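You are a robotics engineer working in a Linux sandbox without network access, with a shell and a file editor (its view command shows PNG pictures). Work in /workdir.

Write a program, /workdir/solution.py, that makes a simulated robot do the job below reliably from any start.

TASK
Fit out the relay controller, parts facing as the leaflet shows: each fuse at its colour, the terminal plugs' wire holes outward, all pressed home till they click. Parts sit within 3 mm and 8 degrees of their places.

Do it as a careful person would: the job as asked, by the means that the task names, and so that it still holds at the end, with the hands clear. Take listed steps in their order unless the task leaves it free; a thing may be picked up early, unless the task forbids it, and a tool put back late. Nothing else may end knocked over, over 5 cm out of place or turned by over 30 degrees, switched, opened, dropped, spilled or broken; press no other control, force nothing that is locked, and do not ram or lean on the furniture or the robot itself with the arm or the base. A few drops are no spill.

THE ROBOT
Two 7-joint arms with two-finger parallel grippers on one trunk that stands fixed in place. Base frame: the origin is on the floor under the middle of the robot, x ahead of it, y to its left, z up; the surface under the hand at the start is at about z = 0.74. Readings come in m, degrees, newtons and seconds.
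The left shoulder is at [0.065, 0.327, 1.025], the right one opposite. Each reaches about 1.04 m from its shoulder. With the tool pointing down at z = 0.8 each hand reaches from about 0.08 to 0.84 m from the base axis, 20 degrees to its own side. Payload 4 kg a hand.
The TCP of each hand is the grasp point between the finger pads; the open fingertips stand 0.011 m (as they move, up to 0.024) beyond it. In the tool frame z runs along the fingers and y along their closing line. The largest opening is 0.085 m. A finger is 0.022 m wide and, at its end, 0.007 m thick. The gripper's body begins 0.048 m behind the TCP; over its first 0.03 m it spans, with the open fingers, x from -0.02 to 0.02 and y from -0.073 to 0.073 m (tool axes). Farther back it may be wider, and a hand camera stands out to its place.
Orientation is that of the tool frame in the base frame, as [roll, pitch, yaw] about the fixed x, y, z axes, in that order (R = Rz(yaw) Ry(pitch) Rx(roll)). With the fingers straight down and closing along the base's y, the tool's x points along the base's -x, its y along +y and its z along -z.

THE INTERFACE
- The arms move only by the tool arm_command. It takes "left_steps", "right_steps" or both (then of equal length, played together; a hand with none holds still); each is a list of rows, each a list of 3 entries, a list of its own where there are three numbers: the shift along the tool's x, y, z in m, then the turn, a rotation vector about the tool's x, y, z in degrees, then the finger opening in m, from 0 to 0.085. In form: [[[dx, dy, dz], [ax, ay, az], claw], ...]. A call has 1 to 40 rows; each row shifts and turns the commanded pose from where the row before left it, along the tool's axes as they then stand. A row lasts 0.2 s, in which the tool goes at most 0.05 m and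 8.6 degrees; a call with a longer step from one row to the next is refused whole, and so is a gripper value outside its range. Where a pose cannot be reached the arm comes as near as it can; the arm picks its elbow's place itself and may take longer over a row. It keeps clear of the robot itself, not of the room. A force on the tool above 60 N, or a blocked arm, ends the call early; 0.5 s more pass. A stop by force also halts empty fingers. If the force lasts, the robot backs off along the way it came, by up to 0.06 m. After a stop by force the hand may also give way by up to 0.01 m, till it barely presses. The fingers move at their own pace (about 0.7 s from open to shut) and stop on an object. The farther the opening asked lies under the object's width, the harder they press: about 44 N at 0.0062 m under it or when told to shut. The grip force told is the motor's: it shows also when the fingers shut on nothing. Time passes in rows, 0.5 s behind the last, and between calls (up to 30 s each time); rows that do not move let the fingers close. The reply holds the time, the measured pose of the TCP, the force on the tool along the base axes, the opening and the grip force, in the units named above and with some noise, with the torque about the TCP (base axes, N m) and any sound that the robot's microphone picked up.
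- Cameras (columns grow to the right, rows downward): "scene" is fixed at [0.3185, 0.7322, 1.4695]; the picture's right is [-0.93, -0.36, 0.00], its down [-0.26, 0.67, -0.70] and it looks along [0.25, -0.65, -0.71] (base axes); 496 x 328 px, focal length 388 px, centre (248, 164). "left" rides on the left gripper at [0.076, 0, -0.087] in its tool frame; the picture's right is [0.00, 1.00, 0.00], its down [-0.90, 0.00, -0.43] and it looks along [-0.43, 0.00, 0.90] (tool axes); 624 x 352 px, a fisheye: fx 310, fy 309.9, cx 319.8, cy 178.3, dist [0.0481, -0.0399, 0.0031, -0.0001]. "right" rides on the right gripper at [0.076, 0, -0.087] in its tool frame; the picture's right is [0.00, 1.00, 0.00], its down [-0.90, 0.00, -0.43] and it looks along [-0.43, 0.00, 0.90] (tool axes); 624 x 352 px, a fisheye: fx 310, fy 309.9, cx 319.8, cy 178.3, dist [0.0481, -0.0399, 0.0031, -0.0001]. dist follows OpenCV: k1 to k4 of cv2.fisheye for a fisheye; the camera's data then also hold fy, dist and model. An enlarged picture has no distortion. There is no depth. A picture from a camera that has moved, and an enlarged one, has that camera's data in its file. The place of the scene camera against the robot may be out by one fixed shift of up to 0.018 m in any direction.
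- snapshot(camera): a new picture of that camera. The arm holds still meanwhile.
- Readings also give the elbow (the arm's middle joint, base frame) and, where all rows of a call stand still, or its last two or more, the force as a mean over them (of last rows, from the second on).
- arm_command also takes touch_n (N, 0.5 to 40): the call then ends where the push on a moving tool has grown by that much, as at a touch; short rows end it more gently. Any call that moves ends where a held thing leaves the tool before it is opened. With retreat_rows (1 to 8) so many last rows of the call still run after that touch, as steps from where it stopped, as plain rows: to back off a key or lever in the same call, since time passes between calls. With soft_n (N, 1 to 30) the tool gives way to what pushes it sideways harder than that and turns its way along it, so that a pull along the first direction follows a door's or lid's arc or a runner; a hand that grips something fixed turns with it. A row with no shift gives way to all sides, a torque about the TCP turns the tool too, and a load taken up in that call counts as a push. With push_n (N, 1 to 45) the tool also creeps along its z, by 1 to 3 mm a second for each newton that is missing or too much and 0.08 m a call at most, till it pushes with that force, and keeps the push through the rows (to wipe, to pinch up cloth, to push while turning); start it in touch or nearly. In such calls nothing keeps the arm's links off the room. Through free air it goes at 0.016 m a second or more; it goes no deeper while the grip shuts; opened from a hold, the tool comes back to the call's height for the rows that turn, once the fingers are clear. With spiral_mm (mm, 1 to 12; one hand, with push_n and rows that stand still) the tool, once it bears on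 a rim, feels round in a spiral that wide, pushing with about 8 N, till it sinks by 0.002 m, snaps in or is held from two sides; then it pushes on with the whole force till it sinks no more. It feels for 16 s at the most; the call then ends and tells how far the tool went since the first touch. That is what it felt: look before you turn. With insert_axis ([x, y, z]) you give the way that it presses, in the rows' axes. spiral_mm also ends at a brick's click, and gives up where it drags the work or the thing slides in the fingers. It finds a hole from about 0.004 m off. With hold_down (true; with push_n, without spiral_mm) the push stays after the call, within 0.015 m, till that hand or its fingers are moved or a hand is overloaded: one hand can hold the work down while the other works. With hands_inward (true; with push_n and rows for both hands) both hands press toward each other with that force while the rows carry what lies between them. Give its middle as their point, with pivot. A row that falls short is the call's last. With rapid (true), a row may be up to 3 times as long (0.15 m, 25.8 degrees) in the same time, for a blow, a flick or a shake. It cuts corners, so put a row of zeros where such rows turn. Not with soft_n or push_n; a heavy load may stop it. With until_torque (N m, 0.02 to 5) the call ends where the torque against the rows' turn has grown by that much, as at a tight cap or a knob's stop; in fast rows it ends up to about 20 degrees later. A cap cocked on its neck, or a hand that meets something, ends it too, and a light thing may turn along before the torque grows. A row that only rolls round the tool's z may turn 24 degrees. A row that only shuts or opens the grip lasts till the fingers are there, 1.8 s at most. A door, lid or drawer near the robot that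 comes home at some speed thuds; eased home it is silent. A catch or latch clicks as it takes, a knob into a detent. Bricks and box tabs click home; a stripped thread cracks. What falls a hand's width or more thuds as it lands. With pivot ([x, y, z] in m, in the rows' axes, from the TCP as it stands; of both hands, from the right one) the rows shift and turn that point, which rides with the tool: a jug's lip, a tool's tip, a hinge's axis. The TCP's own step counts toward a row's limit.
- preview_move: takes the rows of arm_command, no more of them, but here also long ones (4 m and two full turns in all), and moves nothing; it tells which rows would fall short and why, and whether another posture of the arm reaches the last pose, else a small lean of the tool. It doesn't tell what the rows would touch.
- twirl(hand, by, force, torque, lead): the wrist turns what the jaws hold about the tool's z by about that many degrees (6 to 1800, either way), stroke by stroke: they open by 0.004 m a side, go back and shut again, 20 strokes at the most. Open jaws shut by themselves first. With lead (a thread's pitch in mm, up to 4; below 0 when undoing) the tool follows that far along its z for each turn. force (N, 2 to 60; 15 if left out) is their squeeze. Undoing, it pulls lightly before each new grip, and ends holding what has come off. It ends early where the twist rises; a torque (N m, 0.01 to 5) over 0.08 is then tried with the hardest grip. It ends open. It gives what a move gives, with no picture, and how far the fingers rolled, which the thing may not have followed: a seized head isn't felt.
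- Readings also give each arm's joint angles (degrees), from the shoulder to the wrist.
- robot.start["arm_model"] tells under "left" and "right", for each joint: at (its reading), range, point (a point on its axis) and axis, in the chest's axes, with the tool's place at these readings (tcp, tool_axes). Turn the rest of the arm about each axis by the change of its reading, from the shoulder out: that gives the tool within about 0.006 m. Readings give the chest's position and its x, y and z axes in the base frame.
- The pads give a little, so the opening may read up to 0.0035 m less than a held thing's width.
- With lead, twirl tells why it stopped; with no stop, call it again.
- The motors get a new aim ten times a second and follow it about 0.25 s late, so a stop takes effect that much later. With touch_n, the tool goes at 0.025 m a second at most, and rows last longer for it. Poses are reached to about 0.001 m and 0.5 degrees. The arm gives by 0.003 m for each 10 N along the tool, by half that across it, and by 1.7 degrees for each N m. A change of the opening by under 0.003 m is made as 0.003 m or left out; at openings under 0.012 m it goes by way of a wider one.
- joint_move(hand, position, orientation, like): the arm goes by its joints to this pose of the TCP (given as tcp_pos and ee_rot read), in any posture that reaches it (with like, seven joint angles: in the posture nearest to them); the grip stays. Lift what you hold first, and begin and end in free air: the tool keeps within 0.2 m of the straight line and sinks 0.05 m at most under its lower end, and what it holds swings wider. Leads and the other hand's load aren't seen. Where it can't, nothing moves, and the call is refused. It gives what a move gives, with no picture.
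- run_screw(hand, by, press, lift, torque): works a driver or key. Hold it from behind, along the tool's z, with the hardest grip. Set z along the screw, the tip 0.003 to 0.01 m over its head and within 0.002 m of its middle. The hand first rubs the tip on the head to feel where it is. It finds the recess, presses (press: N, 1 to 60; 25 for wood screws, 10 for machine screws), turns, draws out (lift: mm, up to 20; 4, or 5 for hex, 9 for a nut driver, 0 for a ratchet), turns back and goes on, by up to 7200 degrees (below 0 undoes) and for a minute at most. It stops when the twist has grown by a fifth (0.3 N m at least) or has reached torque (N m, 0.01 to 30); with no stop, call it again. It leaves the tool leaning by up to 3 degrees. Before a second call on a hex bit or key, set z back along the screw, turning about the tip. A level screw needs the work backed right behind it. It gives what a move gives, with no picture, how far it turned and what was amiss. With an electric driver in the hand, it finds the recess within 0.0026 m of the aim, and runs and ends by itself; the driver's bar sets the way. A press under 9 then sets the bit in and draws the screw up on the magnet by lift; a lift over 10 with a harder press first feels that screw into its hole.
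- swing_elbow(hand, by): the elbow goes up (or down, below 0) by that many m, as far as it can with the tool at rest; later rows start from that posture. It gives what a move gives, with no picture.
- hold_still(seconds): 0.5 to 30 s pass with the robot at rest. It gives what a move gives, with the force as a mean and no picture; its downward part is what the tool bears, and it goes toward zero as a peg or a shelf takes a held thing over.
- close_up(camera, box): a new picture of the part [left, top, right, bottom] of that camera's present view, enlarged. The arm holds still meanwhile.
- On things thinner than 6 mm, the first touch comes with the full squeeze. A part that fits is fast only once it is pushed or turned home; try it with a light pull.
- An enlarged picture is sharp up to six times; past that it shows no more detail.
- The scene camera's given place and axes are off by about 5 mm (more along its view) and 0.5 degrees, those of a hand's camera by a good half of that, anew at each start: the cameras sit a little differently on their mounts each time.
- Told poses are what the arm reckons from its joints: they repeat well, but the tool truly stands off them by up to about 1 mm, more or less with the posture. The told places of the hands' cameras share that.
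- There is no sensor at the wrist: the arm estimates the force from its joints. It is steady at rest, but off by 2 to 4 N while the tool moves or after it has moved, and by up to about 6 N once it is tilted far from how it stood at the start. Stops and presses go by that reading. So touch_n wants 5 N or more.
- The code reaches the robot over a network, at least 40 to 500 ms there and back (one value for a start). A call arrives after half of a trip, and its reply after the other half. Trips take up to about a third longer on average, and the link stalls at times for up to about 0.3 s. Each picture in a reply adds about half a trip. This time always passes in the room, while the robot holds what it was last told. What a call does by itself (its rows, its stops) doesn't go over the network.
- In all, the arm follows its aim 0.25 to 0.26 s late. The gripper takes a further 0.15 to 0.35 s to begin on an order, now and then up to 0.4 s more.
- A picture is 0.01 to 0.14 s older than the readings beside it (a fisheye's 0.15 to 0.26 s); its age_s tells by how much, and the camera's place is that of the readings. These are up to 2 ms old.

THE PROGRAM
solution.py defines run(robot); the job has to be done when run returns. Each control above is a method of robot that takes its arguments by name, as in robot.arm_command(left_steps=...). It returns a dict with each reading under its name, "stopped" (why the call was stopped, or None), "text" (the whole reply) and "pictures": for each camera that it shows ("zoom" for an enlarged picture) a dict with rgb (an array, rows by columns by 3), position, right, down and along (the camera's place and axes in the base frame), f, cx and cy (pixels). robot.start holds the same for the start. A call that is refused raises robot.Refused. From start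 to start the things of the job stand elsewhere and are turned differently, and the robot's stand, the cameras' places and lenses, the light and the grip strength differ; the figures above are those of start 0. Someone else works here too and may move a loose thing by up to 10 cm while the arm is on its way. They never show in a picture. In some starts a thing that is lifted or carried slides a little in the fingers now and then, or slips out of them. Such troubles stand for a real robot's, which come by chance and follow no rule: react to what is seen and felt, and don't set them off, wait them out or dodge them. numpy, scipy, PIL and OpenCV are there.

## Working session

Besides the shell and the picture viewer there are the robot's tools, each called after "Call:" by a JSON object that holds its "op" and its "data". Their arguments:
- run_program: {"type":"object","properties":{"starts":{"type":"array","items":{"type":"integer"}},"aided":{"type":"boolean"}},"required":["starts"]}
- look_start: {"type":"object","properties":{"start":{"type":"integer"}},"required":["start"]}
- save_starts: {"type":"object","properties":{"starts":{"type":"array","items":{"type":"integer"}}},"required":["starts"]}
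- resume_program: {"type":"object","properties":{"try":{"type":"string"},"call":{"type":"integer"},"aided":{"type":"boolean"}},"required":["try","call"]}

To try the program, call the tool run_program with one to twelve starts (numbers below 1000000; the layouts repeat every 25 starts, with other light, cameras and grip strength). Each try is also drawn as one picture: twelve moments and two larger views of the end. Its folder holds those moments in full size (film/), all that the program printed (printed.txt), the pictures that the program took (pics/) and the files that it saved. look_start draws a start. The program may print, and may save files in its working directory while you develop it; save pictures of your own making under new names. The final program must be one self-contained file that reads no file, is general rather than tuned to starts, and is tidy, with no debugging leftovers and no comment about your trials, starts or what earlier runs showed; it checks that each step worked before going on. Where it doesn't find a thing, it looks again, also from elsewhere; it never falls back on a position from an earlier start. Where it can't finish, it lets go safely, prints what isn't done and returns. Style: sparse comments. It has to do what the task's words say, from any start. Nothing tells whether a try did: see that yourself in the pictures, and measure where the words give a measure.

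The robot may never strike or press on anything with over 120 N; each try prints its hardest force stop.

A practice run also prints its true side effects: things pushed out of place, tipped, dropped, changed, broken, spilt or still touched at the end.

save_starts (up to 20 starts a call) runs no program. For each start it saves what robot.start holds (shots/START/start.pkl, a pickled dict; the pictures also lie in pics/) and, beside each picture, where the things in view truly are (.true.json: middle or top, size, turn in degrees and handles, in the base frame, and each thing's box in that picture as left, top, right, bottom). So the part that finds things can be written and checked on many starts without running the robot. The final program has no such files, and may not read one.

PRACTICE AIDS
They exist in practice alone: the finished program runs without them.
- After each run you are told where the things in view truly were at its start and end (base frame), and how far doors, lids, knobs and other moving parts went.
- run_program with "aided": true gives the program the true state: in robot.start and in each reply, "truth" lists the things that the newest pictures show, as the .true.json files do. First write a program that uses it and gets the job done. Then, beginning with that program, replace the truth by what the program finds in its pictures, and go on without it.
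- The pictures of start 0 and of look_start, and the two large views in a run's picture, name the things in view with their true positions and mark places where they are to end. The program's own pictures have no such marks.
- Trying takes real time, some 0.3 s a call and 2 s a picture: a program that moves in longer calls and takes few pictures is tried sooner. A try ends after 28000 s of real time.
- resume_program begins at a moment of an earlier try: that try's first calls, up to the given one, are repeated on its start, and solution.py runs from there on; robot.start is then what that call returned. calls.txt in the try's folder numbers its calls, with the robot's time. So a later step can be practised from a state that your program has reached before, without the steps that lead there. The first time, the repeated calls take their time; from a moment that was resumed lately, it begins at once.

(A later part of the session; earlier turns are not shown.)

```bash
cd /workdir && cat src/k_job.py
```

```text
# ---------------------------------------------------------------- the job

def trace(*words):  #DEV
    print(f"{JOB.link.readings['time']:6.1f}", *(np.round(w, 2) if isinstance(w, (float, np.ndarray)) else w for w in words), flush=True, file=open("trace.txt", "a"))  #DEV
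def truth(name, T):  #DEV
    c = apply(T, PARTS[name].shape.middle)  #DEV
    things = [t for t in getattr(JOB.link.robot, "truth", None) or [] if all(w in t["name"] for w in name.split()) and "holder" not in t["name"]]  #DEV
    if not things: return ""  #DEV
    t = min(things, key=lambda t: np.linalg.norm(t["centre"] - c))  #DEV
    return f"err {np.round((c - t['centre']) / MM, 1)} tilt {tilt_of(T):.0f}/{t['tilt']} yaw {heading(T[:3, 0]):.0f}/{t['yaw']}"  #DEV
class Thing:
    """A part or a piece of furniture; a part may have been placed by a hand, or started into a socket."""

    def __init__(self, name, T, shape=None):
        self.name, self.T, self.kind = name, T, PARTS.get(name)
        self.shape = shape or self.kind.shape
        self.placed, self.started, self.tries = False, None, 0

    @property
    def middle(self):
        return apply(self.T, self.shape.middle)


class Place:
    def __init__(self, name, T):
        self.name, self.T, self.filled = name, T, False


def hover(tool):
    return shifted(tool, 0.03 * EZ - 0.04 * tool[:3, 2])


class Job:
    # Hand, y, and the stops along x with the hand's lean.
    SWEEP = (("left", 0.25, ((0.36, 0), (0.55, 0), (0.69, 15))), ("right", -0.44, ((0.36, 0), (0.55, 0), (0.69, 15))),
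             ("right", -0.08, ((0.69, 15), (0.55, 0), (0.36, 0))))
    SECOND_SWEEP = (("right", -0.26, ((0.3, 0), (0.45, 0), (0.62, 0), (0.7, 25))), ("right", -0.55, ((0.7, 25), (0.47, 0))),
                    ("left", 0.48, ((0.33, 0), (0.52, 0), (0.7, 25))), ("left", 0.1, ((0.7, 25), (0.62, 0), (0.45, 0), (0.3, 0))))

    def __init__(self, robot):
        self.link = Link(robot)
        self.arms = [Arm(self.link, side) for side in HANDS]
        self.arms[0].other, self.arms[1].other = self.arms[::-1]
        self.board, self.furniture, self.loose, self.places = None, [], [], []
        self.failures = []

    def things(self, *but):
        fitted = [Thing(place.name, self.board.T @ place.T) for place in self.places if place.filled]
        return [thing for thing in self.furniture + fitted + self.loose if thing not in but]

    def solids(self, *but):
        return [(thing.T, thing.shape) for thing in self.things(*but)]

    def missing(self):
        names = [place.name for place in self.places if not place.filled]
        for part in self.loose:
            names.remove(part.name)
        return names

    def use(self, arm):
        arm.other.park()
        self.arm = arm
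        return arm

    # ------------------------------------------------------------ looking

    def look_down(self, side, x, y, lean):
        arm = self.use(self.arms[HANDS.index(side)])
        arm.open_wide()
        arm.go(pose(downward(0, lean), (x, y, TABLE + 0.26)))

    def overlook(self, x, y):
        side = self.arm.side if y * self.arm.kin.side > -0.1 else self.arm.other.side
        self.look_down(side, np.clip(x, 0.3, 0.69), y, np.clip((x - 0.6) * 150, 0, 25))

    def sweep(self, columns):
        views = []
        for side, y, stops in columns:
            for x, lean in stops:
                with suppress(Trouble):
                    self.look_down(side, x, y, lean)
                    views += self.arm.tiles()
        return views

    def find_furniture(self, views):
        ground = ground_map(views, TABLE + BOARD_HEIGHT)
        board = find_board(views, ground)
        if board is None:
            return False
        foot = find_leaflet(views, board)
        taken = [(board, BOARD), *([] if foot is None else [(foot, LEAFLET_FOOT)])]
        self.board = Thing("board", board, BOARD)
        self.furniture = [self.board, *(Thing("rack", *rack) for rack in find_racks(views, ground, taken))]
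        if foot is not None:
            self.furniture.append(Thing("leaflet", foot @ LEAFLET_SLOPE, LEAFLET))
            for arm in self.arms:
                arm.leaflet = KDTree(apply(foot @ LEAFLET_SLOPE, LEAFLET.skin(8 * MM)[0]))
        self.places = self.places or [Place(*place) for place in places(read_labels(views, board))]
        return True

    def update(self, views):
        """Forgets the loose parts that the views show to be gone, and looks for the missing ones."""
        sights = [Sight(view, self.solids(*self.loose)) for view in views]
        for part in list(self.loose):
            screens = screens_of(near(self.solids(part), part.middle, 0.06))
            fits = [sight.colour_fit(part.kind, aligned(part.T, part.shape, sight.view), screens)
                    for sight in sights if sight.view.shows(sight.view.project(part.middle), 40)]
            if max(fits, default=0) < -0.15:
                trace("gone", part.name, part.middle, max(fits))  #DEV
                self.loose.remove(part)
        for sight in sights:
            sight.learn([(part.T, part.shape) for part in self.loose])
        found = find_parts(sights, self.missing())
        for name, T in found: trace("   found", name, apply(T, PARTS[name].shape.middle), truth(name, T))  #DEV
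        self.loose += [Thing(name, T) for name, T in found]

    def survey(self):
        """Finds everything afresh; looks from more places if something stays unseen."""
        self.loose, views = [], []
        for columns in (self.SWEEP, self.SECOND_SWEEP):
            views += self.sweep(columns)
            if self.find_furniture(views):
                self.update(views)
                trace("SURVEY", len(self.furniture), len(self.loose), "missing", self.missing())  #DEV
                if not self.missing():
                    return

    def search(self, points, bearable):
        """Looks about the points, then everywhere, till no more than that many parts are missing."""
        for x, y, _ in points:
            for ahead in (0.02, -0.08):
                with suppress(Trouble):
                    self.overlook(x + ahead, y)
                    self.update(self.arm.tiles())
                trace("search", self.missing())  #DEV
                if len(self.missing()) <= bearable:
                    return
        self.survey()

    def sight(self, part, field):
        """Looks at the part, and corrects the places of the things about it."""
        things = self.things(part)
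        sight = Sight(self.arm.look(part.middle, field), [(thing.T, thing.shape) for thing in things])
        for thing, solid in zip(things, sight.solids):
            if near([solid], part.middle, field / 3):
                thing.T = solid[0]
        return sight

    def locate(self, part, sights):
        kind = part.kind
        guesses = [(0, part.T, bool((kind.rests @ part.T[2, :3]).max() > 0.999)), *sights[0].guesses(kind, part.middle)]
        score, T = fit_part(kind, guesses, sights, part.T if part.placed else None)
        trace(" locate", score, *kind.apart(T, part.T) * vec(1000, 1), truth(part.name, T))  #DEV
        if score < 0.95:
            others = [(s, P) for s, _, P in candidates(sights[:1], [part.name]) if s > max(score, 0.9)]
            score, T = max(others, key=lambda other: other[0], default=(score, T))
            trace(" locate again", score, truth(part.name, T))  #DEV
        if score < 0.75:
            self.loose.remove(part)
            raise Trouble(f"the {part.name} is not where it was")
        T = min((T @ S for S in kind.turns), key=lambda P: gap(P, part.T)[1])
        part.T = plug_facing(T, sights) if kind.keyed else T

    def shown_on_board(self, part):
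        """Whether a look shows the part standing where it should on the board."""
        on_board = inv(self.board.T) @ part.T
        sight = self.sight(part, 0.1)
        part.T = self.board.T @ on_board
        screens = screens_of(near(sight.solids, part.middle, 0.06))
        colours, edges = sight.colour_fit(part.kind, part.T, screens), Edges(part.shape, part.T, sight.view, 1.5 * MM, screens)
        trace(" shown", colours, edges.match(), edges.weight.mean() if len(edges.weight) else 0, truth(part.name, part.T))  #DEV
        return colours > -0.35

    def refit_board(self, views, part):
        """Corrects the board's pose by views over the held part, the widest first."""
        for view in views:
            view.screens.append((view.tool @ self.arm.held, part.shape.boxes))
        parts = [(thing.T, thing.shape) for thing in self.things(part, *self.furniture)]
        screens = screens_of(near(parts, self.board.middle, 0.15))
        T = refine(BOARD, self.board.T, views, level_at(TABLE + BOARD_HEIGHT, 0.05 * MM), (5, 3, 2, 1.2, 0.8, 0.6), screens)
        match = Edges(BOARD, T, views[0], 0.8 * MM, screens).match()
        trace(" board", match, (T[:3, 3] - self.board.T[:3, 3]) / MM, T[2, 3] / MM, heading(T[:3, 0]))  #DEV
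        for view in views:
            view.screens.pop()
        if match < 0.2:
            raise BoardMoved("the board is not where it was")
        self.board.T = T

    def check_hold(self, part, view):
        """Corrects the held part's pose by the view; tells how far it was off."""
        before = self.arm.held
        score, held = fit_held(part.kind, before, Sight(view, self.solids(part)))
        trace(" held", score, (apply(held, part.shape.middle) - apply(before, part.shape.middle)) / MM, np.degrees(rotvec(held[:3, :3] @ before[:3, :3].T))[1], truth(part.name, view.tool @ held))  #DEV
        if score < 0.4:
            raise Trouble(f"the {part.name} does not sit right in the fingers")
        self.arm.held = held
        return part.kind.apart(held, before)[0]

    # ------------------------------------------------------------ picking and putting down

    def surcharge(self, part, stay):
        """What a hand in some direction costs extra: for a change of hand or of approach, and for having failed there."""
        present = self.arm.pose[:3, :3]

        def extra(arm, R):
            cost = 0.5 * (arm is not self.arm) + stay * 4 * (arm is not self.arm or angle(R.T @ present) > 16)
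            return cost + sum(3 for who, T in self.failures if who is arm and angle(R.T @ T[:3, :3]) < 25
                              and np.linalg.norm(T[:3, 3] - part.middle) < 0.05)
        return extra

    def plan(self, part, place, stay=False):
        home = place and self.board.T @ place.T
        return plan(part.kind, part.T, home, self.solids(part), self.arms, self.surcharge(part, stay))

    def lookout(self, tool):
        """A pose well over the grip and to its side, clear of the leaflet."""
        arm, options = self.arm, []
        for up, aside, cost in ((0.065, 0.04, 0), (0.065, -0.04, 0), (0.065, 0, 2), (0.025, 0, 6)):
            T = shifted(hover(tool), up * EZ + aside * tool[:3, 1])
            if (q := arm.kin.solve(T, arm.joints, [hover(tool), tool])) is not None:
                options.append((cost + arm.kin.cost(T) - 300 * min(arm.clearances(q[None])[0, 1:].min(), 0), T))
        if not options:
            raise Trouble("out of reach")
        return min(options, key=lambda option: option[0])[1]

    def approach(self, part, place):
        """Brings a hand over the part, looks twice and gives the move to make; None if this approach does not suit."""
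        move = self.plan(part, place)
        if move is None:
            trace(part.name, "NO WAY", part.middle, f"tilt {tilt_of(part.T):.0f}")  #DEV
            part.tries += 1
            self.overlook(part.middle[0] - 0.02 * (part.tries % 5), part.middle[1])
            self.locate(part, [self.sight(part, 0.14)])
            return None
        arm, tool = self.use(move.arm), part.T @ move.grip
        trace(part.name, "->", "seat" if move.goal.seat else f"table {tilt_of(move.goal.T):.0f}", arm.side, part.middle, f"tilt {tilt_of(part.T):.0f} lean {lean_of(tool):.0f}>{lean_of(move.goal.T @ move.grip):.0f} w {move.width / MM:.0f} cost {move.cost:.1f}")  #DEV
        self.failures.append((arm, tool))
        arm.open_wide()
        arm.go(lookout := self.lookout(tool), [hover(tool), tool])
        self.failures.pop()
        sights = []
        for field in (0.2, 0.11):
            if sights:
                arm.slide(shifted(hover(tool), max(lookout[2, 3] - hover(tool)[2, 3] - 0.01, 0) * EZ), hover(tool))
            sights.insert(0, self.sight(part, field))
            self.locate(part, sights)
            move = self.plan(part, place, stay=True)
            if move is None or move.arm is not arm or not close(tool, part.T @ move.grip, 0.03, 25):
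                trace(" other plan", move and gap(tool, part.T @ move.grip))  #DEV
                return None
            tool = part.T @ move.grip
        return move

    def grasp(self, part, move):
        """Comes down from the hover and shuts the fingers on the part; gives the opening they had."""
        arm, tool, tips = self.arm, part.T @ move.grip, part.T @ move.tips
        fits = [s for s in SLACKS if room(tips[:3, :3], tips[:3, 3], np.zeros(1), move.width, s, move.source.cloud)[0] > -1e-4]
        opening = opening_for(move.width, max(fits, default=SLACKS[-1]))
        self.failures.append((arm, tool))
        arm.grip(opening)
        arm.line(hover(tool))
        if not arm.feel(tool, 8, 2 * MM, 5 * MM):
            trace(" short", (arm.pose[:3, 3] - tool[:3, 3]) / MM)  #DEV
            raise Trouble("the fingers met something on the way")
        arm.grip(0)
        trace(" gripped", arm.opening / MM, "of", move.width / MM, (arm.pose[:3, 3] - tool[:3, 3]) / MM, vec(*self.link.readings[arm.side + "_force"]), self.link.readings[arm.side + "_finger_force"])  #DEV
        if not (3 * MM if move.rough else max(move.width - 3.5 * MM, 3 * MM)) < arm.opening < move.width + 2.5 * MM:
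            arm.grip(opening)
            raise Trouble(f"the fingers did not close on the {part.name}")
        self.failures.pop()
        held = inv(arm.pose) @ part.T
        held = pose(toward(held[:3, :3] @ move.grip[:3, 1], EY)) @ held
        held[1, 3] -= apply(held, move.grip[:3, 3])[1]
        arm.held = held

    def comes_away(self):
        arm = self.arm
        return arm.feel(shifted(arm.pose, 0.014 * EZ), 12, 3 * MM, 3 * MM)

    def let_go(self):
        arm = self.arm
        arm.relax()
        arm.grip(arm.opening + 6 * MM)
        arm.line(hover(arm.pose), step=0.012)

    def pick(self, part, move):
        self.grasp(part, move)
        tool = self.arm.pose
        if not self.comes_away():
            self.arm.line(tool, step=3 * MM)
            self.let_go()
            self.failures.append((self.arm, tool))
            raise Trouble(f"the {part.name} does not come away")
        self.arm.slide(shifted(tool, 0.095 * EZ))

    def put_down(self, part, T, known):
        """Lowers the part by touch to that pose; 'known' tells whether the pads have fixed how it sits in them."""
        arm = self.arm
        arm.go(shifted(T @ inv(arm.held), 0.095 * EZ), [T @ inv(arm.held)])
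        if known:
            self.check_hold(part, arm.look(apply(arm.pose @ arm.held, part.shape.middle), 0.09))
        tool = T @ inv(arm.held)
        arm.slide(shifted(tool, 0.05 * EZ))
        arm.feel(shifted(tool, -0.012 * EZ), 6, 0.0135)
        trace(" down", (arm.pose[:3, 3] - tool[:3, 3]) / MM)  #DEV
        if arm.pose[2, 3] - tool[2, 3] > (6 if known else 15) * MM:
            raise Trouble("something lies in the way")
        part.T, part.placed = T, known
        self.let_go()

    def set_aside(self, part):
        """Puts the held part on a bare spot, the same way up; at worst, down where it is."""
        arm, solids = self.arm, self.solids(part)
        now = arm.pose @ arm.held
        poses = [stance.T for stance in table_stances(part.kind, [now[2, :3]], free_spots(solids, now[:3, 3], 3), solids)]
        for T in sorted(poses, key=lambda T: arm.strain(T @ inv(arm.held)) + gap(T, now)[1] / 90)[:6]:
            if arm.held is not None:
                with suppress(Trouble):
                    arm.rise()
                    self.put_down(part, T, False)
                    return
        if arm.held is not None:
            arm.feel(shifted(arm.pose, -0.3 * EZ), 7, 0)
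            self.let_go()
        self.loose.remove(part)

    # ------------------------------------------------------------ fitting

    def feel_in(self, aim, doubt, weak):
        """Pecks about the aim on the socket's rim till the tenon sinks; gives the pose of that touch."""
        arm, clicks, across = self.arm, self.link.clicks, level(aim[:3, 1])
        steps = grid(np.arange(-24, 25), np.arange(-14, 15)) * 0.25 * MM
        spots = steps @ np.array([np.cross(across, EZ), across])
        belief = (1 + ((steps / (doubt, 0.7 * MM)) ** 2).sum(-1) / 4) ** -3
        rims, way_up = [], []
        for _ in range(14):
            spot = spots.reshape(-1, 3)[ndimage.uniform_filter(belief, 7).argmax()]
            arm.slide(*way_up, shifted(aim, spot + (max(rims, default=MM) + 2.5 * MM) * EZ), step=0.01)
            arm.line(shifted(aim, spot - 0.015 * EZ), step=1.5 * MM, touch_n=6)
            touch = arm.pose
            first = arm.bear(5, touch)
            sunk_more = arm.bear(11 if weak else 13, touch) - first
            off = arm.pose[:3, 3] - aim[:3, 3]
            trace("  peck", off @ np.array([np.cross(across, EZ), across, EZ]).T / MM, first / MM, sunk_more / MM)  #DEV
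            lower = not weak and off[2] < min(rims, default=-1.5 * MM) - 2 * MM
            if sunk_more > 0.5 * MM or lower or self.link.clicks > clicks:
                return shifted(touch, -first * EZ)
            belief *= 1 - 0.85 * np.exp(-(np.linalg.norm((spots - off)[..., :2], axis=-1) / MM) ** 4)
            rims.append(off[2])
            way_up = [shifted(arm.pose, 2.5 * MM * EZ)]
        raise Trouble("the part does not enter its socket")

    def insert(self, part, move, place):
        """Sets the held part into its socket, and pushes it home if the hold is firm enough."""
        arm, entry, clicks = self.arm, part.kind.entry, self.link.clicks
        on_board = inv(self.board.T) @ move.goal.T

        def tool(height):
            return shifted(self.board.T @ on_board @ inv(arm.held), height * EZ)
        arm.go(tool(0.08), [tool(0)])
        views, slid = [], 0
        for up, field in ((0.035, 0.18), (0.005, 0.12)):
            if views:
                arm.slide(tool(0.05), tool(entry + 0.012))
            views.append(arm.look(apply(self.board.T, on_board[:3, 3] + up * EZ), field))
            slid += self.check_hold(part, views[-1])
            self.refit_board(views, part)
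        touch = self.feel_in(tool(entry), min(0.8 * MM + slid / 4, 2 * MM), move.weak)
        if move.weak:
            sunk = [arm.bear(12.5, touch) for _ in range(2)][-1]
            if self.link.clicks == clicks:
                if sunk < 1.2 * MM:
                    raise Trouble(f"the {part.name} does not sink")
                arm.relax()
                arm.look(apply(arm.pose @ arm.held, part.shape.middle), 0.09)  #DEV
                trace(" started", sunk / MM, truth(part.name, arm.pose @ arm.held))  #DEV
                part.T, part.started = shifted(self.board.T @ on_board, 4 * MM * EZ), place
                self.let_go()
                return
        self.push_home(part, place, self.board.T @ on_board, touch, clicks)

    def press(self, part, place):
        """Takes a part that stands in its socket anew, squarely, and pushes it home."""
        part.started, clicks = None, self.link.clicks
        cloud = cloud_about(part.middle, self.solids(part))
        on_board = inv(self.board.T) @ shifted(part.T, -4 * MM * EZ)
        seat = Stance(part.kind, self.board.T @ on_board, cloud, True)
        move = best_move(Stance(part.kind, part.T, cloud, True), [(seat, 0)], self.arms, self.surcharge(part, False))
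        if move is None:
            raise Trouble(f"no way to press the {part.name}")
        arm, tool = self.use(move.arm), part.T @ move.grip
        trace(part.name, "press", arm.side, f"lean {lean_of(tool):.0f} w {move.width / MM:.0f} cost {move.cost:.1f}")  #DEV
        arm.open_wide()
        arm.go(shifted(hover(tool), 0.03 * EZ), [tool])
        arm.slide(hover(tool))
        if not self.shown_on_board(part):
            raise Trouble(f"the {part.name} does not stand in its socket")
        self.grasp(part, move)
        self.push_home(part, place, self.board.T @ on_board, arm.pose, clicks)

    def push_home(self, part, place, home, touch, clicks):
        """Pushes till the click; a part that does not click and is not fast is drawn out again."""
        arm = self.arm

        def height():
            return (arm.pose @ arm.held)[2, 3] - home[2, 3]
        for force in (20, 25, 30, 36):
            if self.link.clicks == clicks and height() > -4 * MM:
                arm.bear(force, touch)
        arm.relax()
        trace(" PUSHED", self.link.clicks - clicks, height() / MM)  #DEV
        if self.link.clicks == clicks:
            stand = arm.pose
            if self.comes_away():
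                raise Trouble(f"the {part.name} does not click")
            arm.line(stand, step=3 * MM)
            if height() > 2 * MM:
                part.T, part.started = shifted(home, 4 * MM * EZ), place
                self.let_go()
                return
        part.T = home
        self.let_go()
        if not self.shown_on_board(part):
            raise Trouble(f"the {part.name} does not show in its socket")
        trace(" HOME", part.name)  #DEV
        place.filled = True
        self.loose.remove(part)

    # ------------------------------------------------------------ the whole

    def carry(self, part, place):
        """Makes one move with the part toward its place, or with no place aside."""
        if part.started:
            self.press(part, place)
        elif move := self.approach(part, place):
            self.pick(part, move)
            if move.goal.seat:
                self.insert(part, move, place)
            else:
                self.put_down(part, move.goal.T, not move.rough)

    def attempt(self, part, place):
        part.tries += 1
        missing, origin = len(self.missing()), part.middle
        try:
            self.carry(part, place)
            self.arm.rise()
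            return
        except (Trouble, ValueError) as trouble:
            trace("TROUBLE", type(trouble).__name__, trouble)  #DEV
            if isinstance(trouble, ValueError): import traceback; trace(traceback.format_exc())  #DEV
            cause, scene = type(trouble), self.arm.pose[:3, 3]
        with suppress(Trouble):
            if cause is Slipped:
                self.loose.remove(part)
            elif self.arm.held is not None:
                self.set_aside(part)
            self.arm.rise()
        if cause is BoardMoved:
            self.survey()
        else:
            self.search([part.middle] if part in self.loose else [scene, origin], missing)

    def astray(self, part):
        return not part.started and near([(self.board.T, BOARD)], part.middle, 0.01) and part.middle[2] > TABLE + BOARD_HEIGHT

    def fill(self, place):
        for _ in range(9):
            mine = [part for part in self.loose if part.name == place.name and part.started in (None, place) and part.tries < 8]
            if place.filled or not mine:
                return
            part = min(mine, key=lambda p: (not p.started, p.tries // 4, not p.placed, -round(p.T[2, 2]), p.middle[0]))
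            strays = [other for other in self.loose if other is not part and self.astray(other) and other.tries < 4]
            self.attempt(*((strays[0], None) if strays and not part.started else (part, place)))

    def undone(self):
        return [place.name for place in self.places if not place.filled] if self.places else ["all parts (no board found)"]

    def work(self):
        for _ in range(3):
            self.survey()
            for place in self.places:
                self.fill(place)
            if not self.undone():
                return

    def withdraw(self):
        with suppress(Trouble):
            if self.arm.held is not None:
                self.arm.feel(shifted(self.arm.pose, -0.3 * EZ), 7, 0)
                self.let_go()
        for arm in (self.arm, self.arm.other):
            with suppress(Trouble):
                arm.park()


def run(robot):
    global JOB  #DEV
    job = Job(robot)
    JOB = job  #DEV
    try:
        job.work()
    finally:
        job.withdraw()
        print("Not fitted: " + ", ".join(job.undone()) if job.undone() else "All parts are fitted.")
```

```bash
cd /workdir && cat src/f_hand.py src/i_plan.py src/j_arm.py
```

```text
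# ---------------------------------------------------------------- the gripper

WIDEST = 85 * MM


def fingertip(opening):
    """How far the fingertips stand beyond the TCP."""
    return np.sqrt(0.05715 ** 2 - (opening / 2 - 0.0049) ** 2) - 0.0325


def finger_boxes(opening):
    """Pads, bars and knuckles in the tool's frame."""
    one = MM * np.array([[(-11, 0, -37.5), (11, 6.4, 0)], [(-7.5, 6, -38), (7.5, 13, -6)], [(-20, -3, -70), (20, 22, -38)]])
    one = one + vec(0, opening / 2, fingertip(opening))
    return np.vstack([one, np.sort(one * vec(1, -1, 1), 1)])


def pad_outline(opening):
    """Points on the pads' outline as the hand's camera sees it, and directions that lead off the pads."""
    lines = (((-11, 0.1, -34), (-11, 0.1, -9), (0, -1, 0), 12), ((11, 6.45, -12), (11, 6.45, -7), (0, 1, 0), 6),
             ((10.6, 1.5, -2.5), (10.6, 5, -2.5), (0.85, 0, 0.53), 8), ((-11, 0.8, -36.7), (-11, 3, -36.7), (0, 0, -1), 6))
    points = np.vstack([np.linspace(a, b, n) for a, b, _, n in lines]) * MM + vec(0, opening / 2, fingertip(opening))
    outward = np.vstack([np.tile(d, (n, 1)) for _, _, d, n in lines])
    return np.vstack([points, points * vec(1, -1, 1)]), np.vstack([outward, outward * vec(1, -1, 1)])


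def camera_shift(views):
    """How far the camera truly sits from its told place, from views of its own fingers; and how clear that is."""
    shift = np.zeros(3)
    for step, count in ((1.2, 8), (0.5, 4), (0.2, 4), (0.08, 4)):
        steps = np.arange(-count, count + 1) * step * MM
        shifts = shift + grid(steps, steps, steps[::2] * 1.5).reshape(-1, 3)
        contrast = -0.002 * ((shifts / 0.004) ** 2).sum(1)
        for view in views:
            points, outward = pad_outline(view.opening)
            moved = apply(view.tool, points) - (shifts @ view.T[:3, :3].T)[:, None]
            off = outward @ view.tool[:3, :3].T * max(step, 0.25) * MM
            outer, inner = (view.tone(view.project(moved + s * off)).mean(-1) for s in (1, -1))
            contrast += np.tanh(outer - inner).mean(1)
        shift = shifts[contrast.argmax()]
    return shift, contrast.max() / len(views)


# ---------------------------------------------------------------- planning grips and moves

OFFSETS, DEPTHS = np.arange(-15, 15.1, 1.5) * MM, np.arange(-16, 20.1, 0.5) * MM
SLACKS = (3.2 * MM, 1.2 * MM)
EXTRA_MOVE = 3.0
Way = namedtuple("Way", "R middle width loose lopsided rough weak")


def opening_for(width, slack):
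    return width + 2 * slack + 3 * MM


def room(R, origin, offsets, width, slack, cloud):
    """How far past the origin the fingertips may go, for each offset along the tool's x."""
    half = opening_for(width, slack) / 2 / MM
    # From and to in x, from and to in |y|, and how far behind the fingertips: pads, bars, knuckles, links, body, camera.
    pieces = MM * np.array([(-11, 11, width / 2 / MM, half + 7.5, 0), (-7.5, 7.5, half, half + 13, 6), (-20, 20, 0, half + 20, 36),
                            (-22, 22, 0, 75, 45), (-49, 49, 0, 49, 105), (26, 112, 0, 26, 91)])
    x, y, z = ((cloud - origin) @ R).T
    y, limit = np.abs(y), np.full(len(offsets), np.inf)
    for x0, x1, y0, y1, behind in pieces:
        low = origin[2] + np.minimum(R[2, 0] * (offsets + x0), R[2, 0] * (offsets + x1)) - abs(R[2, 1]) * y1
        limit = np.minimum(limit, (low - TABLE) / -R[2, 2] + behind)
        i = np.flatnonzero((y > y0 - slack) & (y < y1 + slack) & (z + behind < 0.03) & (np.abs(x - (x0 + x1) / 2) < (x1 - x0) / 2 + 0.02))
        if len(i):
            within = np.abs(x[i, None] - offsets - (x0 + x1) / 2) < (x1 - x0) / 2 + (slack if behind else 0.7 * slack)
            limit = np.minimum(limit, np.where(within, z[i, None], np.inf).min(0) + behind - 0.5 * MM)
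    return limit


def cloud_about(point, solids):
    """Points on the solids that a gripper at that point might meet."""
    pieces = [np.zeros((0, 3))]
    for T, shape in near(solids, point, 0.4):
        for step, reach in ((8 * MM, 0.4), (2 * MM, 0.04)):
            if near([(T, shape)], point, reach):
                p, normals, _ = shape.skin(step if shape is not LEAFLET else 8 * MM)
                p = apply(T, p[normals @ T[2, :3] > -0.5])
                off = np.linalg.norm((p - point)[:, :2], axis=1)
                pieces.append(p[(off < reach) & (p[:, 2] - TABLE > (off - 0.16) / 4)])
    return np.vstack(pieces)


def pinch(kind, R, handle, give):
    """Closing on that part of the skin: middle, width, and for each offset and depth how loose and how lopsided the hold is."""
    points, normals, _ = kind.shape.skin(MM)
    x, y, z = ((points - kind.shape.middle) @ R / MM).T
    lo, hi = y[handle].min(), y[handle].max()
    across = np.clip((10.8 - np.abs(x - OFFSETS[:, None] / MM)) / 2, 0, 1)
    patches = []
    for side in (handle & (y < lo + give) & (normals @ R[:, 1] < -0.3), handle & (y > hi - give) & (normals @ R[:, 1] > 0.3)):
        along = np.clip((DEPTHS / MM - z[side, None] - 0.2) / 2.5, 0, 1)
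        n, mx, mz, square = ((across * m)[:, side] @ along + 1e-6 for m in (1, x, z, x * x + z * z))
        patches.append((n, mx / n, mz / n, np.sqrt(np.maximum(square / n - (mx / n) ** 2 - (mz / n) ** 2, 1e-3))))
    n, px, pz, radius = np.array(patches).transpose(1, 0, 2, 3)
    loose = 10 / n.min(0) + 2 / radius.min(0) + np.hypot(px[0] - px[1], pz[0] - pz[1]) / 3 + np.hypot(px.mean(0), pz.mean(0)) / 25
    in_way = ((y < lo - 0.6) | (y > hi + 0.6)) & (np.abs(x - OFFSETS[:, None] / MM) < 12.5)
    deepest = np.minimum(np.where(in_way, z, np.inf).min(1) - 1.5, z.min() + 35)
    loose[(loose > 6) | (DEPTHS / MM > deepest[:, None])] = np.inf
    middle = kind.shape.middle + R[:, 1] * (lo + hi) / 2 * MM
    centre = middle / MM + px.mean(0)[..., None] * R[:, 0] + pz.mean(0)[..., None] * R[:, 2]
    return middle, (hi - lo) * MM, loose, np.linalg.norm(centre[..., :2], axis=-1) / radius.min(0) / 2


@cache
def grips(kind):
    """The ways to grip a part; those across its corners only serve to lift it aside."""
    points = kind.shape.skin(MM)[0]
    handles = [np.ones(len(points), bool), *(kind.shape.depth(points, kind.shape.boxes[[i]]) > -1e-5 for i in kind.handles)]
    choices = []
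    for axis in kind.closings:
        first = -EX if axis[2] else -EZ
        choices += [(axis, rot(axis, lean) @ first, handle, 1.5 * bool(k))
                    for k, handle in enumerate(handles) for lean in range(0, 360, 10) if not k or not axis[2] and lean < 10]
        choices += [(rot(axis, yaw) @ first, z, handles[0], 8) for yaw in np.arange(1, 8) * 22.5 if yaw != 90 for z in (axis, -axis)]
    ways = []
    for y, z, handle, penalty in choices:
        R = np.stack([np.cross(y, z), y, z], 1)
        rough, by_ends = penalty > 2, abs(y[0]) > 0.9
        middle, width, loose, lopsided = pinch(kind, R, handle, 3.5 if rough else 0.65)
        weak = kind.slim and by_ends
        lopsided += np.inf if rough or kind.keyed and not by_ends else 1.5 * weak
        loose, lopsided = (loose + penalty).astype(np.float32), lopsided.astype(np.float32)
        ways += [Way(R, middle, width, loose, lopsided, rough, weak),
                 Way(R * vec(-1, -1, 1), middle, width, loose[::-1], lopsided[::-1], rough, weak)]
    return ways


def lean_of(R):
    return np.degrees(np.arccos(np.clip(-R[2, 2], -1, 1)))


def tilt_of(T):
    return 180 - lean_of(T)


class Stance:
    """A part at rest in some place, or in its seat, and what each grip costs there."""

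    def __init__(self, kind, T, cloud, seat=False):
        self.kind, self.T, self.cloud, self.seat = kind, T, cloud, seat
        self.costs, self.reaches = {}, {}

    def cost(self, way):
        """For each offset and depth; None if that way is out."""
        if way not in self.costs:
            R, middle, width, loose, lopsided, *_ = grips(self.kind)[way]
            R, cost = self.T[:3, :3] @ R, None
            if lean_of(R) < (52 if self.seat else 72) and abs(R[2, 1]) < (0.1 if self.seat else 0.6):
                spare = [room(R, apply(self.T, middle), OFFSETS, width, s, self.cloud)[:, None] - DEPTHS for s in SLACKS]
                wide, tight = (np.where(s > 0, 0.5 * np.exp(-np.abs(s) / (1.2 * MM)), np.inf) for s in spare)
                cost = np.minimum(wide, tight + (0.3 if self.seat else 0.8)) + (lean_of(R) / (35 if self.seat else 60)) ** 2
                cost = (cost + (loose + lopsided if self.seat else loose / 2)).astype(np.float32)
            self.costs[way] = cost if cost is not None and np.isfinite(cost).any() else None
        return self.costs[way]

    def strain(self, arm, way):
        if (arm, way) not in self.reaches:
            R, middle = grips(self.kind)[way][:2]
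            self.reaches[arm, way] = arm.strain(self.T @ pose(R, middle - 0.022 * R[:, 2]))
        return self.reaches[arm, way]


class Move:
    """One hand takes a part from one stance to another; grip is the tool's pose in the part's frame."""

    def __init__(self, cost, arm, way, source, goal):
        self.cost, self.arm, self.way, self.source, self.goal = cost, arm, way, source, goal
        R, middle, self.width, *_, self.rough, self.weak = grips(source.kind)[way]
        costs = source.cost(way) + goal.cost(way)
        i, k = np.unravel_index(costs.argmin(), costs.shape)
        self.tips = pose(R, middle + R @ vec(OFFSETS[i], 0, DEPTHS[k]))
        self.grip = self.tips @ pose(p=-fingertip(self.width) * EZ)


def best_move(source, goals, arms, surcharge, bound=np.inf):
    """The cheapest move to one of the goals, each a stance with the cost of what must follow; None if there is none."""
    ways = [way for way in range(len(grips(source.kind))) if source.cost(way) is not None]
    ways = [way for way in ways if any(np.isfinite(source.strain(arm, way)) for arm in arms)]
    options = [((source.cost(way) + goal.cost(way)).min() + rest, way, goal)
               for goal, rest in goals if rest < bound for way in ways if goal.cost(way) is not None]
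    best = None
    for cost, way, goal in sorted(options, key=lambda option: option[0]):
        if cost >= bound:
            break
        for arm in arms:
            total = cost + source.strain(arm, way) + surcharge(arm, source.T[:3, :3] @ grips(source.kind)[way].R)
            if total < bound and (total := total + goal.strain(arm, way)) < bound:
                bound, best = total, (arm, way, source, goal)
    return best and Move(bound, *best)


def free_spots(solids, wish, count):
    """Bare places on the table within reach of both hands, near the wished one."""
    spots = grid(np.arange(0.34, 0.53, 0.02), np.arange(-0.3, 0.27, 0.02), [TABLE]).reshape(-1, 3)
    taken = np.vstack([apply(T, shape.skin(8 * MM)[0])[:, :2] for T, shape in solids])
    clear = KDTree(taken).query(spots[:, :2])[0]
    cost = np.where(clear > 0.045, np.linalg.norm(spots - wish, axis=1) - 6 * np.minimum(clear, 0.08), np.inf)
    chosen = []
    while len(chosen) < count and np.isfinite(cost.min()):
        chosen.append(spots[cost.argmin()])
        cost[np.linalg.norm(spots - chosen[-1], axis=1) < 0.12] = np.inf
    return chosen


def table_stances(kind, ups, spots, solids):
    stances = []
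    for spot in spots:
        cloud = cloud_about(spot, solids)
        for R in (rot(EZ, yaw) @ toward(up, EZ) for up in ups for yaw in range(0, 360, 30)):
            low = vec(*(R @ kind.shape.middle)[:2], (kind.hull @ R[2]).min())
            stances.append(Stance(kind, pose(R, spot - low), cloud))
    return stances


def plan(kind, T, home, solids, arms, surcharge):
    """The first move on the cheapest way home, if need be by way of other rests on the table; with no home, just aside."""
    source = Stance(kind, T, cloud_about(apply(T, kind.shape.middle), solids))
    seats = []
    if home is not None:
        cloud = cloud_about(home[:3, 3], solids)
        seats = [(Stance(kind, home @ S, cloud, True), 0) for S in kind.turns[::len(kind.turns) // 12 + 1]]
    best = best_move(source, seats, arms, surcharge)
    if best and best.cost < EXTRA_MOVE + 3 + 1.5 * best.weak:
        return best
    spots = free_spots(solids, vec(0.42, (T[1, 3] + (T if home is None else home)[1, 3]) / 2, TABLE), 2)
    standing = [(s, EXTRA_MOVE + 2.5) for s in table_stances(kind, [] if kind.slim else [EZ], spots, solids)]
    best = best_move(source, standing, arms, surcharge, best.cost if best else np.inf) or best
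    if best and best.cost < 2 * EXTRA_MOVE + 7:
        return best
    ups = []
    for up in sorted(kind.rests[1:], key=lambda up: -up @ T[2, :3]):
        if up[2] > T[2, 2] - 0.3 and not any(apply(S, up) @ other > 0.99 for other in ups for S in kind.turns):
            ups.append(up)
    lying = []
    for stance in table_stances(kind, ups, spots, solids):
        if best_move(source, [(stance, 0)], arms, surcharge):
            onward = best_move(stance, seats + standing, arms, lambda *_: 0)
            lying.append((stance, EXTRA_MOVE + (onward.cost if onward else 30 - 10 * stance.T[2, 2])))
    return best_move(source, lying, arms, surcharge, best.cost if best else np.inf) or best


# ---------------------------------------------------------------- the arms

class Trouble(Exception):
    """A step that did not work."""


class Refusal(Trouble):
    """The robot would not make a move."""


class Slipped(Trouble):
    """The part has left the fingers."""


class BoardMoved(Trouble):
    """The board is not where it was seen."""


class Link:
    """The robot and its latest readings."""

    def __init__(self, robot):
        self.robot, self.readings, self.clicks = robot, robot.start, 0

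    def __call__(self, control, **arguments):
        try:
            reply = getattr(self.robot, control)(**arguments)
        except self.robot.Refused as refusal:
            trace("REFUSED", control, refusal)  #DEV
            raise Refusal(f"{control} was refused: {refusal}") from None
        if "left_tcp_pos" in reply:
            self.readings = reply
        self.clicks += any(sound in str(reply.get("heard")) for sound in ("snap", "click"))
        if reply.get("heard"): trace("  heard", reply["heard"])  #DEV
        return reply


# Place in the tool's frame and radius of the balls that enclose the hand.
HAND_BALLS = MM * np.array([(0, 0, 25, 28), (0, 32, 0, 28), (0, -32, 0, 28), (0, 45, -55, 40), (0, -45, -55, 40),
                            (70, 0, -107, 52), (0, 0, -120, 55), (0, 0, -185, 55), (0, 0, -250, 55)])
BALL_RADII = np.r_[HAND_BALLS[:, 3], np.full(6, 0.055)]
# For each newton of a straight push down the arm gives way upward and, by a share of that, away from its shoulder.
GIVE, SLANT = 0.57 * MM, 0.4


class Arm:
    def __init__(self, link, side):
        self.link, self.side = link, side
        start, picture = link.readings, link.readings["pictures"][side]
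        self.kin = Kinematics(start["arm_model"][side], pose(np.array(start["chest axes"]).T, start["chest position"]))
        self.mount = inv(self.pose) @ camera_pose(picture)
        self.matrix = np.array([[picture["f"], 0, picture["cx"]], [0, picture["fy"], picture["cy"]], [0, 0, 1]])
        self.distortion, self.frame = vec(*picture["dist"]), vec(*picture["rgb"].shape[1::-1])
        self.shift, self.gain = None, np.ones(3)
        self.aim, self.bearing, self.claw, self.held = self.pose, False, WIDEST, None
        self.rest = pose(downward(), (0.3, 0.47 * self.kin.side, 1.02))
        self.other, self.leaflet = None, None
        self.dice = np.random.default_rng(0)

    @property
    def pose(self):
        turn, position = (self.link.readings[self.side + key] for key in ("_ee_rot", "_tcp_pos"))
        return pose(Rotation.from_euler("xyz", turn, degrees=True).as_matrix(), position)

    @property
    def joints(self):
        return vec(*self.link.readings[self.side + "_joint angles"])

    @property
    def opening(self):
        return self.link.readings[self.side + "_gripper_width"]

    def strain(self, T):
        return 0.4 * max(self.kin.cost(T), self.kin.cost(shifted(T, 0.09 * EZ)))

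    def call(self, control, **arguments):
        """Tells whether the call was stopped."""
        stopped = self.link(control, **arguments).get("stopped")
        if self.held is not None and self.opening < 2 * MM:
            self.held, self.bearing = None, False
            raise Slipped("the part left the fingers")
        return bool(stopped)

    def play(self, rows, **options):
        return self.call("arm_command", **{self.side + "_steps": [[*row, self.claw] for row in rows]}, **options)

    def grip(self, opening):
        self.claw, self.held = float(min(opening, WIDEST)), None
        self.play([([0, 0, 0], [0, 0, 0])])

    def line(self, *poses, step=0.025, **options):
        """Goes straight through the poses; tells whether it came to the last one unstopped."""
        rows, A = [], self.aim if self.bearing or close(self.aim, self.pose, 1.4 * MM, 1) else self.pose
        for B in poses:
            count = 1 + int(max(np.array(gap(A, B)) / (step, 7)))
            for i in range(count):
                D = inv(blend(A, B, i / count)) @ blend(A, B, (i + 1) / count)
                rows.append((D[:3, 3].tolist(), np.degrees(rotvec(D[:3, :3])).tolist()))
            A = B
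        stopped = any(self.play(rows[i:i + 40], **options) for i in range(0, len(rows), 40))
        self.aim, self.bearing = self.pose if stopped else A, False
        return not stopped and close(self.pose, A, 4 * MM, 3)

    def slide(self, *poses, **options):
        if not self.line(*poses, **options):
            raise Trouble("the hand did not get there")

    def feel(self, T, force, near_enough, step=4 * MM):
        """Goes to the pose or till it touches; a touch far from the pose is tried again, as the reading is rough."""
        if not self.line(T, step=step, touch_n=force) and gap(self.pose, T)[0] > near_enough:
            self.line(T, step=step, touch_n=force + 3)
        return gap(self.pose, T)[0] < near_enough

    def bear(self, force, touch):
        """Bears straight down with about that force where it touched; tells how far it has sunk since the touch."""
        way = (self.pose[2, 3] - touch[2, 3]) * EZ + force * GIVE * (SLANT * level(self.kin.shoulder - touch[:3, 3]) - EZ)
        self.line(shifted(touch, way), shifted(touch, way), step=2.5 * MM)
        self.bearing = True
        trace("   bear", force, (self.pose[:3, 3] - touch[:3, 3]) / MM, vec(*self.link.readings[self.side + "_force"]))  #DEV
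        return touch[2, 3] - self.pose[2, 3]

    def relax(self):
        if self.bearing:
            self.line(self.pose, step=5 * MM)

    def balls(self, q):
        T, points, _ = self.kin.chain(q)
        hand = HAND_BALLS[:, :3] @ T[:, :3, :3].swapaxes(1, 2) + T[:, None, :3, 3]
        fore = np.linspace(points[:, 5], points[:, 3], 5, axis=1)
        return np.hstack([hand, fore, (points[:, 3:4] + points[:, 1:2]) / 2])

    def clearances(self, postures):
        """For each posture, the room to spare over the work, to the back wall, to the other arm and to the leaflet."""
        centres, theirs = self.balls(postures), self.other.balls(self.other.joints[None])[0]
        to_other = (np.linalg.norm(centres[:, :, None] - theirs, axis=3) - BALL_RADII).min(2) - 0.025
        to_leaflet = self.leaflet.query(centres, distance_upper_bound=0.1)[0] - 0.012 if self.leaflet else to_other
        return (np.stack([centres[..., 2] - TABLE - 0.055, 1.02 - centres[..., 0], to_other, to_leaflet], 1) - BALL_RADII).min(2)

    def passable(self, stops):
        """Whether the joints can go from posture to posture on a tame path that is clear of the room."""
        legs = [np.linspace(a, b, 2 + int(np.abs(a - b).max() / 4)) for a, b in zip(stops, stops[1:])]
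        for leg in legs:
            T, J = self.kin.jacobian(leg)
            path = T[:, :3, 3] - T[0, :3, 3]
            along = np.clip(path @ unit(path[-1]), 0, np.linalg.norm(path[-1]))
            if np.linalg.norm(path - np.outer(along, unit(path[-1])), axis=1).max() > 0.18:
                return False
            if path[:, 2].min() < min(path[-1, 2], 0) - 0.04:
                return False
            mobility = np.linalg.svd(J, compute_uv=False)[:, -1]
            if self.held is not None and mobility.min() < min(0.04, 0.95 * mobility[[0, -1]].min()):
                return False
        rooms = self.clearances(np.vstack(legs))
        return (rooms.min(0) > np.minimum(rooms[[0, -1]].min(0), 0) - 4 * MM).all()

    def routes(self, start, goal):
        """Lists of postures between start and goal, the plainest first."""
        def moved(q, up, back):
            T = self.kin.chain(q)[0]
            return self.kin.refine(shifted(T, up * EZ + back * level(self.kin.shoulder - T[:3, 3])), q)
        yield []
        for up, back in ((0.07, 0.03), (0.14, 0.08), (0.1, 0.18), (0.25, 0.15)):
            yield [moved((start + goal) / 2, up, back)]
            yield [moved(start, up, back), moved(goal, up, back)]
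            yield [moved(q, up, back) for q in np.linspace(start, goal, 4)]
        ends = moved(start, 0.1, 0.06), moved(goal, 0.1, 0.06)
        for count, spread in ((1, 12), (2, 12), (1, 25), (2, 25), (3, 20)):
            for _ in range(50):
                vias = np.linspace(start, goal, count + 2)[1:-1] + self.dice.normal(0, spread, 7) * vec(1, 1, 1, 1, 2, 1, 1)
                if np.isfinite(self.kin.strain(vias)).all():
                    yield list(vias)
                    yield [ends[0], *vias, ends[1]]

    def go(self, T, then=()):
        """Goes through free air to that pose, in a posture from which the poses in 'then' can be followed."""
        goal = self.kin.solve(T, self.joints, then)
        if goal is None:
            raise Trouble("out of reach")
        refusals = 0
        for vias in self.routes(self.joints, goal):
            if any(q is None for q in vias) or not self.passable([self.joints, *vias, goal]):
                continue
            if vias: trace("  vias", len(vias))  #DEV
            try:
                stopped = any(self.jump(T if q is goal else self.kin.chain(q)[0], q) for q in (*vias, goal))
            except Refusal:
                refusals += 1
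                if refusals < 12:
                    continue
                raise
            if stopped or not close(self.pose, T, 5 * MM, 3):
                raise Trouble("the arm was held up")
            return
        raise Trouble("no free way")

    def jump(self, T, posture):
        angles = Rotation.from_matrix(T[:3, :3]).as_euler("xyz", degrees=True)
        self.aim = T
        return self.call("joint_move", hand=self.side, position=T[:3, 3].tolist(), orientation=angles.tolist(),
                         like=posture.tolist())

    def rise(self):
        """Lifts the hand clear of the work."""
        if (lack := TABLE + 0.125 - self.pose[2, 3]) > 0.01:
            self.line(shifted(self.pose, lack * EZ))

    def park(self):
        if gap(self.pose, self.rest)[0] > 0.02:
            self.rise()
            self.go(self.rest)

    def open_wide(self):
        if self.claw != WIDEST:
            self.grip(WIDEST)

    def close_up(self, box, wait=True):
        if wait:
            self.call("hold_still", seconds=0.5)
        picture = self.link("close_up", camera=self.side, box=[int(b) for b in box])["pictures"]["zoom"]
        shift = np.zeros(3) if self.shift is None else self.shift
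        return View(picture, shift, self.gain, camera_pose(picture) @ inv(self.mount), self.opening)

    def look(self, point, field):
        """An enlarged picture about that point, that wide."""
        p = apply(inv(self.pose @ self.mount), point)
        uv = cv2.fisheye.projectPoints(p.reshape(1, 1, 3), np.zeros(3), np.zeros(3), self.matrix, self.distortion)[0].ravel()
        half = int(np.clip(field / 2 / np.linalg.norm(p) * self.matrix[0, 0], 52, (self.frame[1] - 2) / 2))
        uv = np.clip(uv, half, self.frame - 1 - half)
        return self.close_up([*(uv - half), *(uv + half)])

    def tiles(self):
        """Two wide pictures of the table; the first ones also serve to set the camera's place and colours right."""
        shots = []
        for opening in (0.04, WIDEST) if self.shift is None else ():
            self.grip(opening)
            shots.append(self.close_up([150, 130, 490, 351]))
        if shots:
            shift, contrast = camera_shift(shots)
            trace("camera", self.side, shift / MM, contrast)  #DEV
            self.shift = shift if contrast > 0.25 else None
        views = [self.close_up([120, 0, 350, 230], not shots), self.close_up([290, 0, 520, 230], False)]
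        if shots:
            gain = PALETTE["mat"][0] / np.median(np.vstack([view.rgb[200::4, ::4].reshape(-1, 3) for view in views]), 0)
            self.gain[:] = gain / gain.mean()
        return views
```

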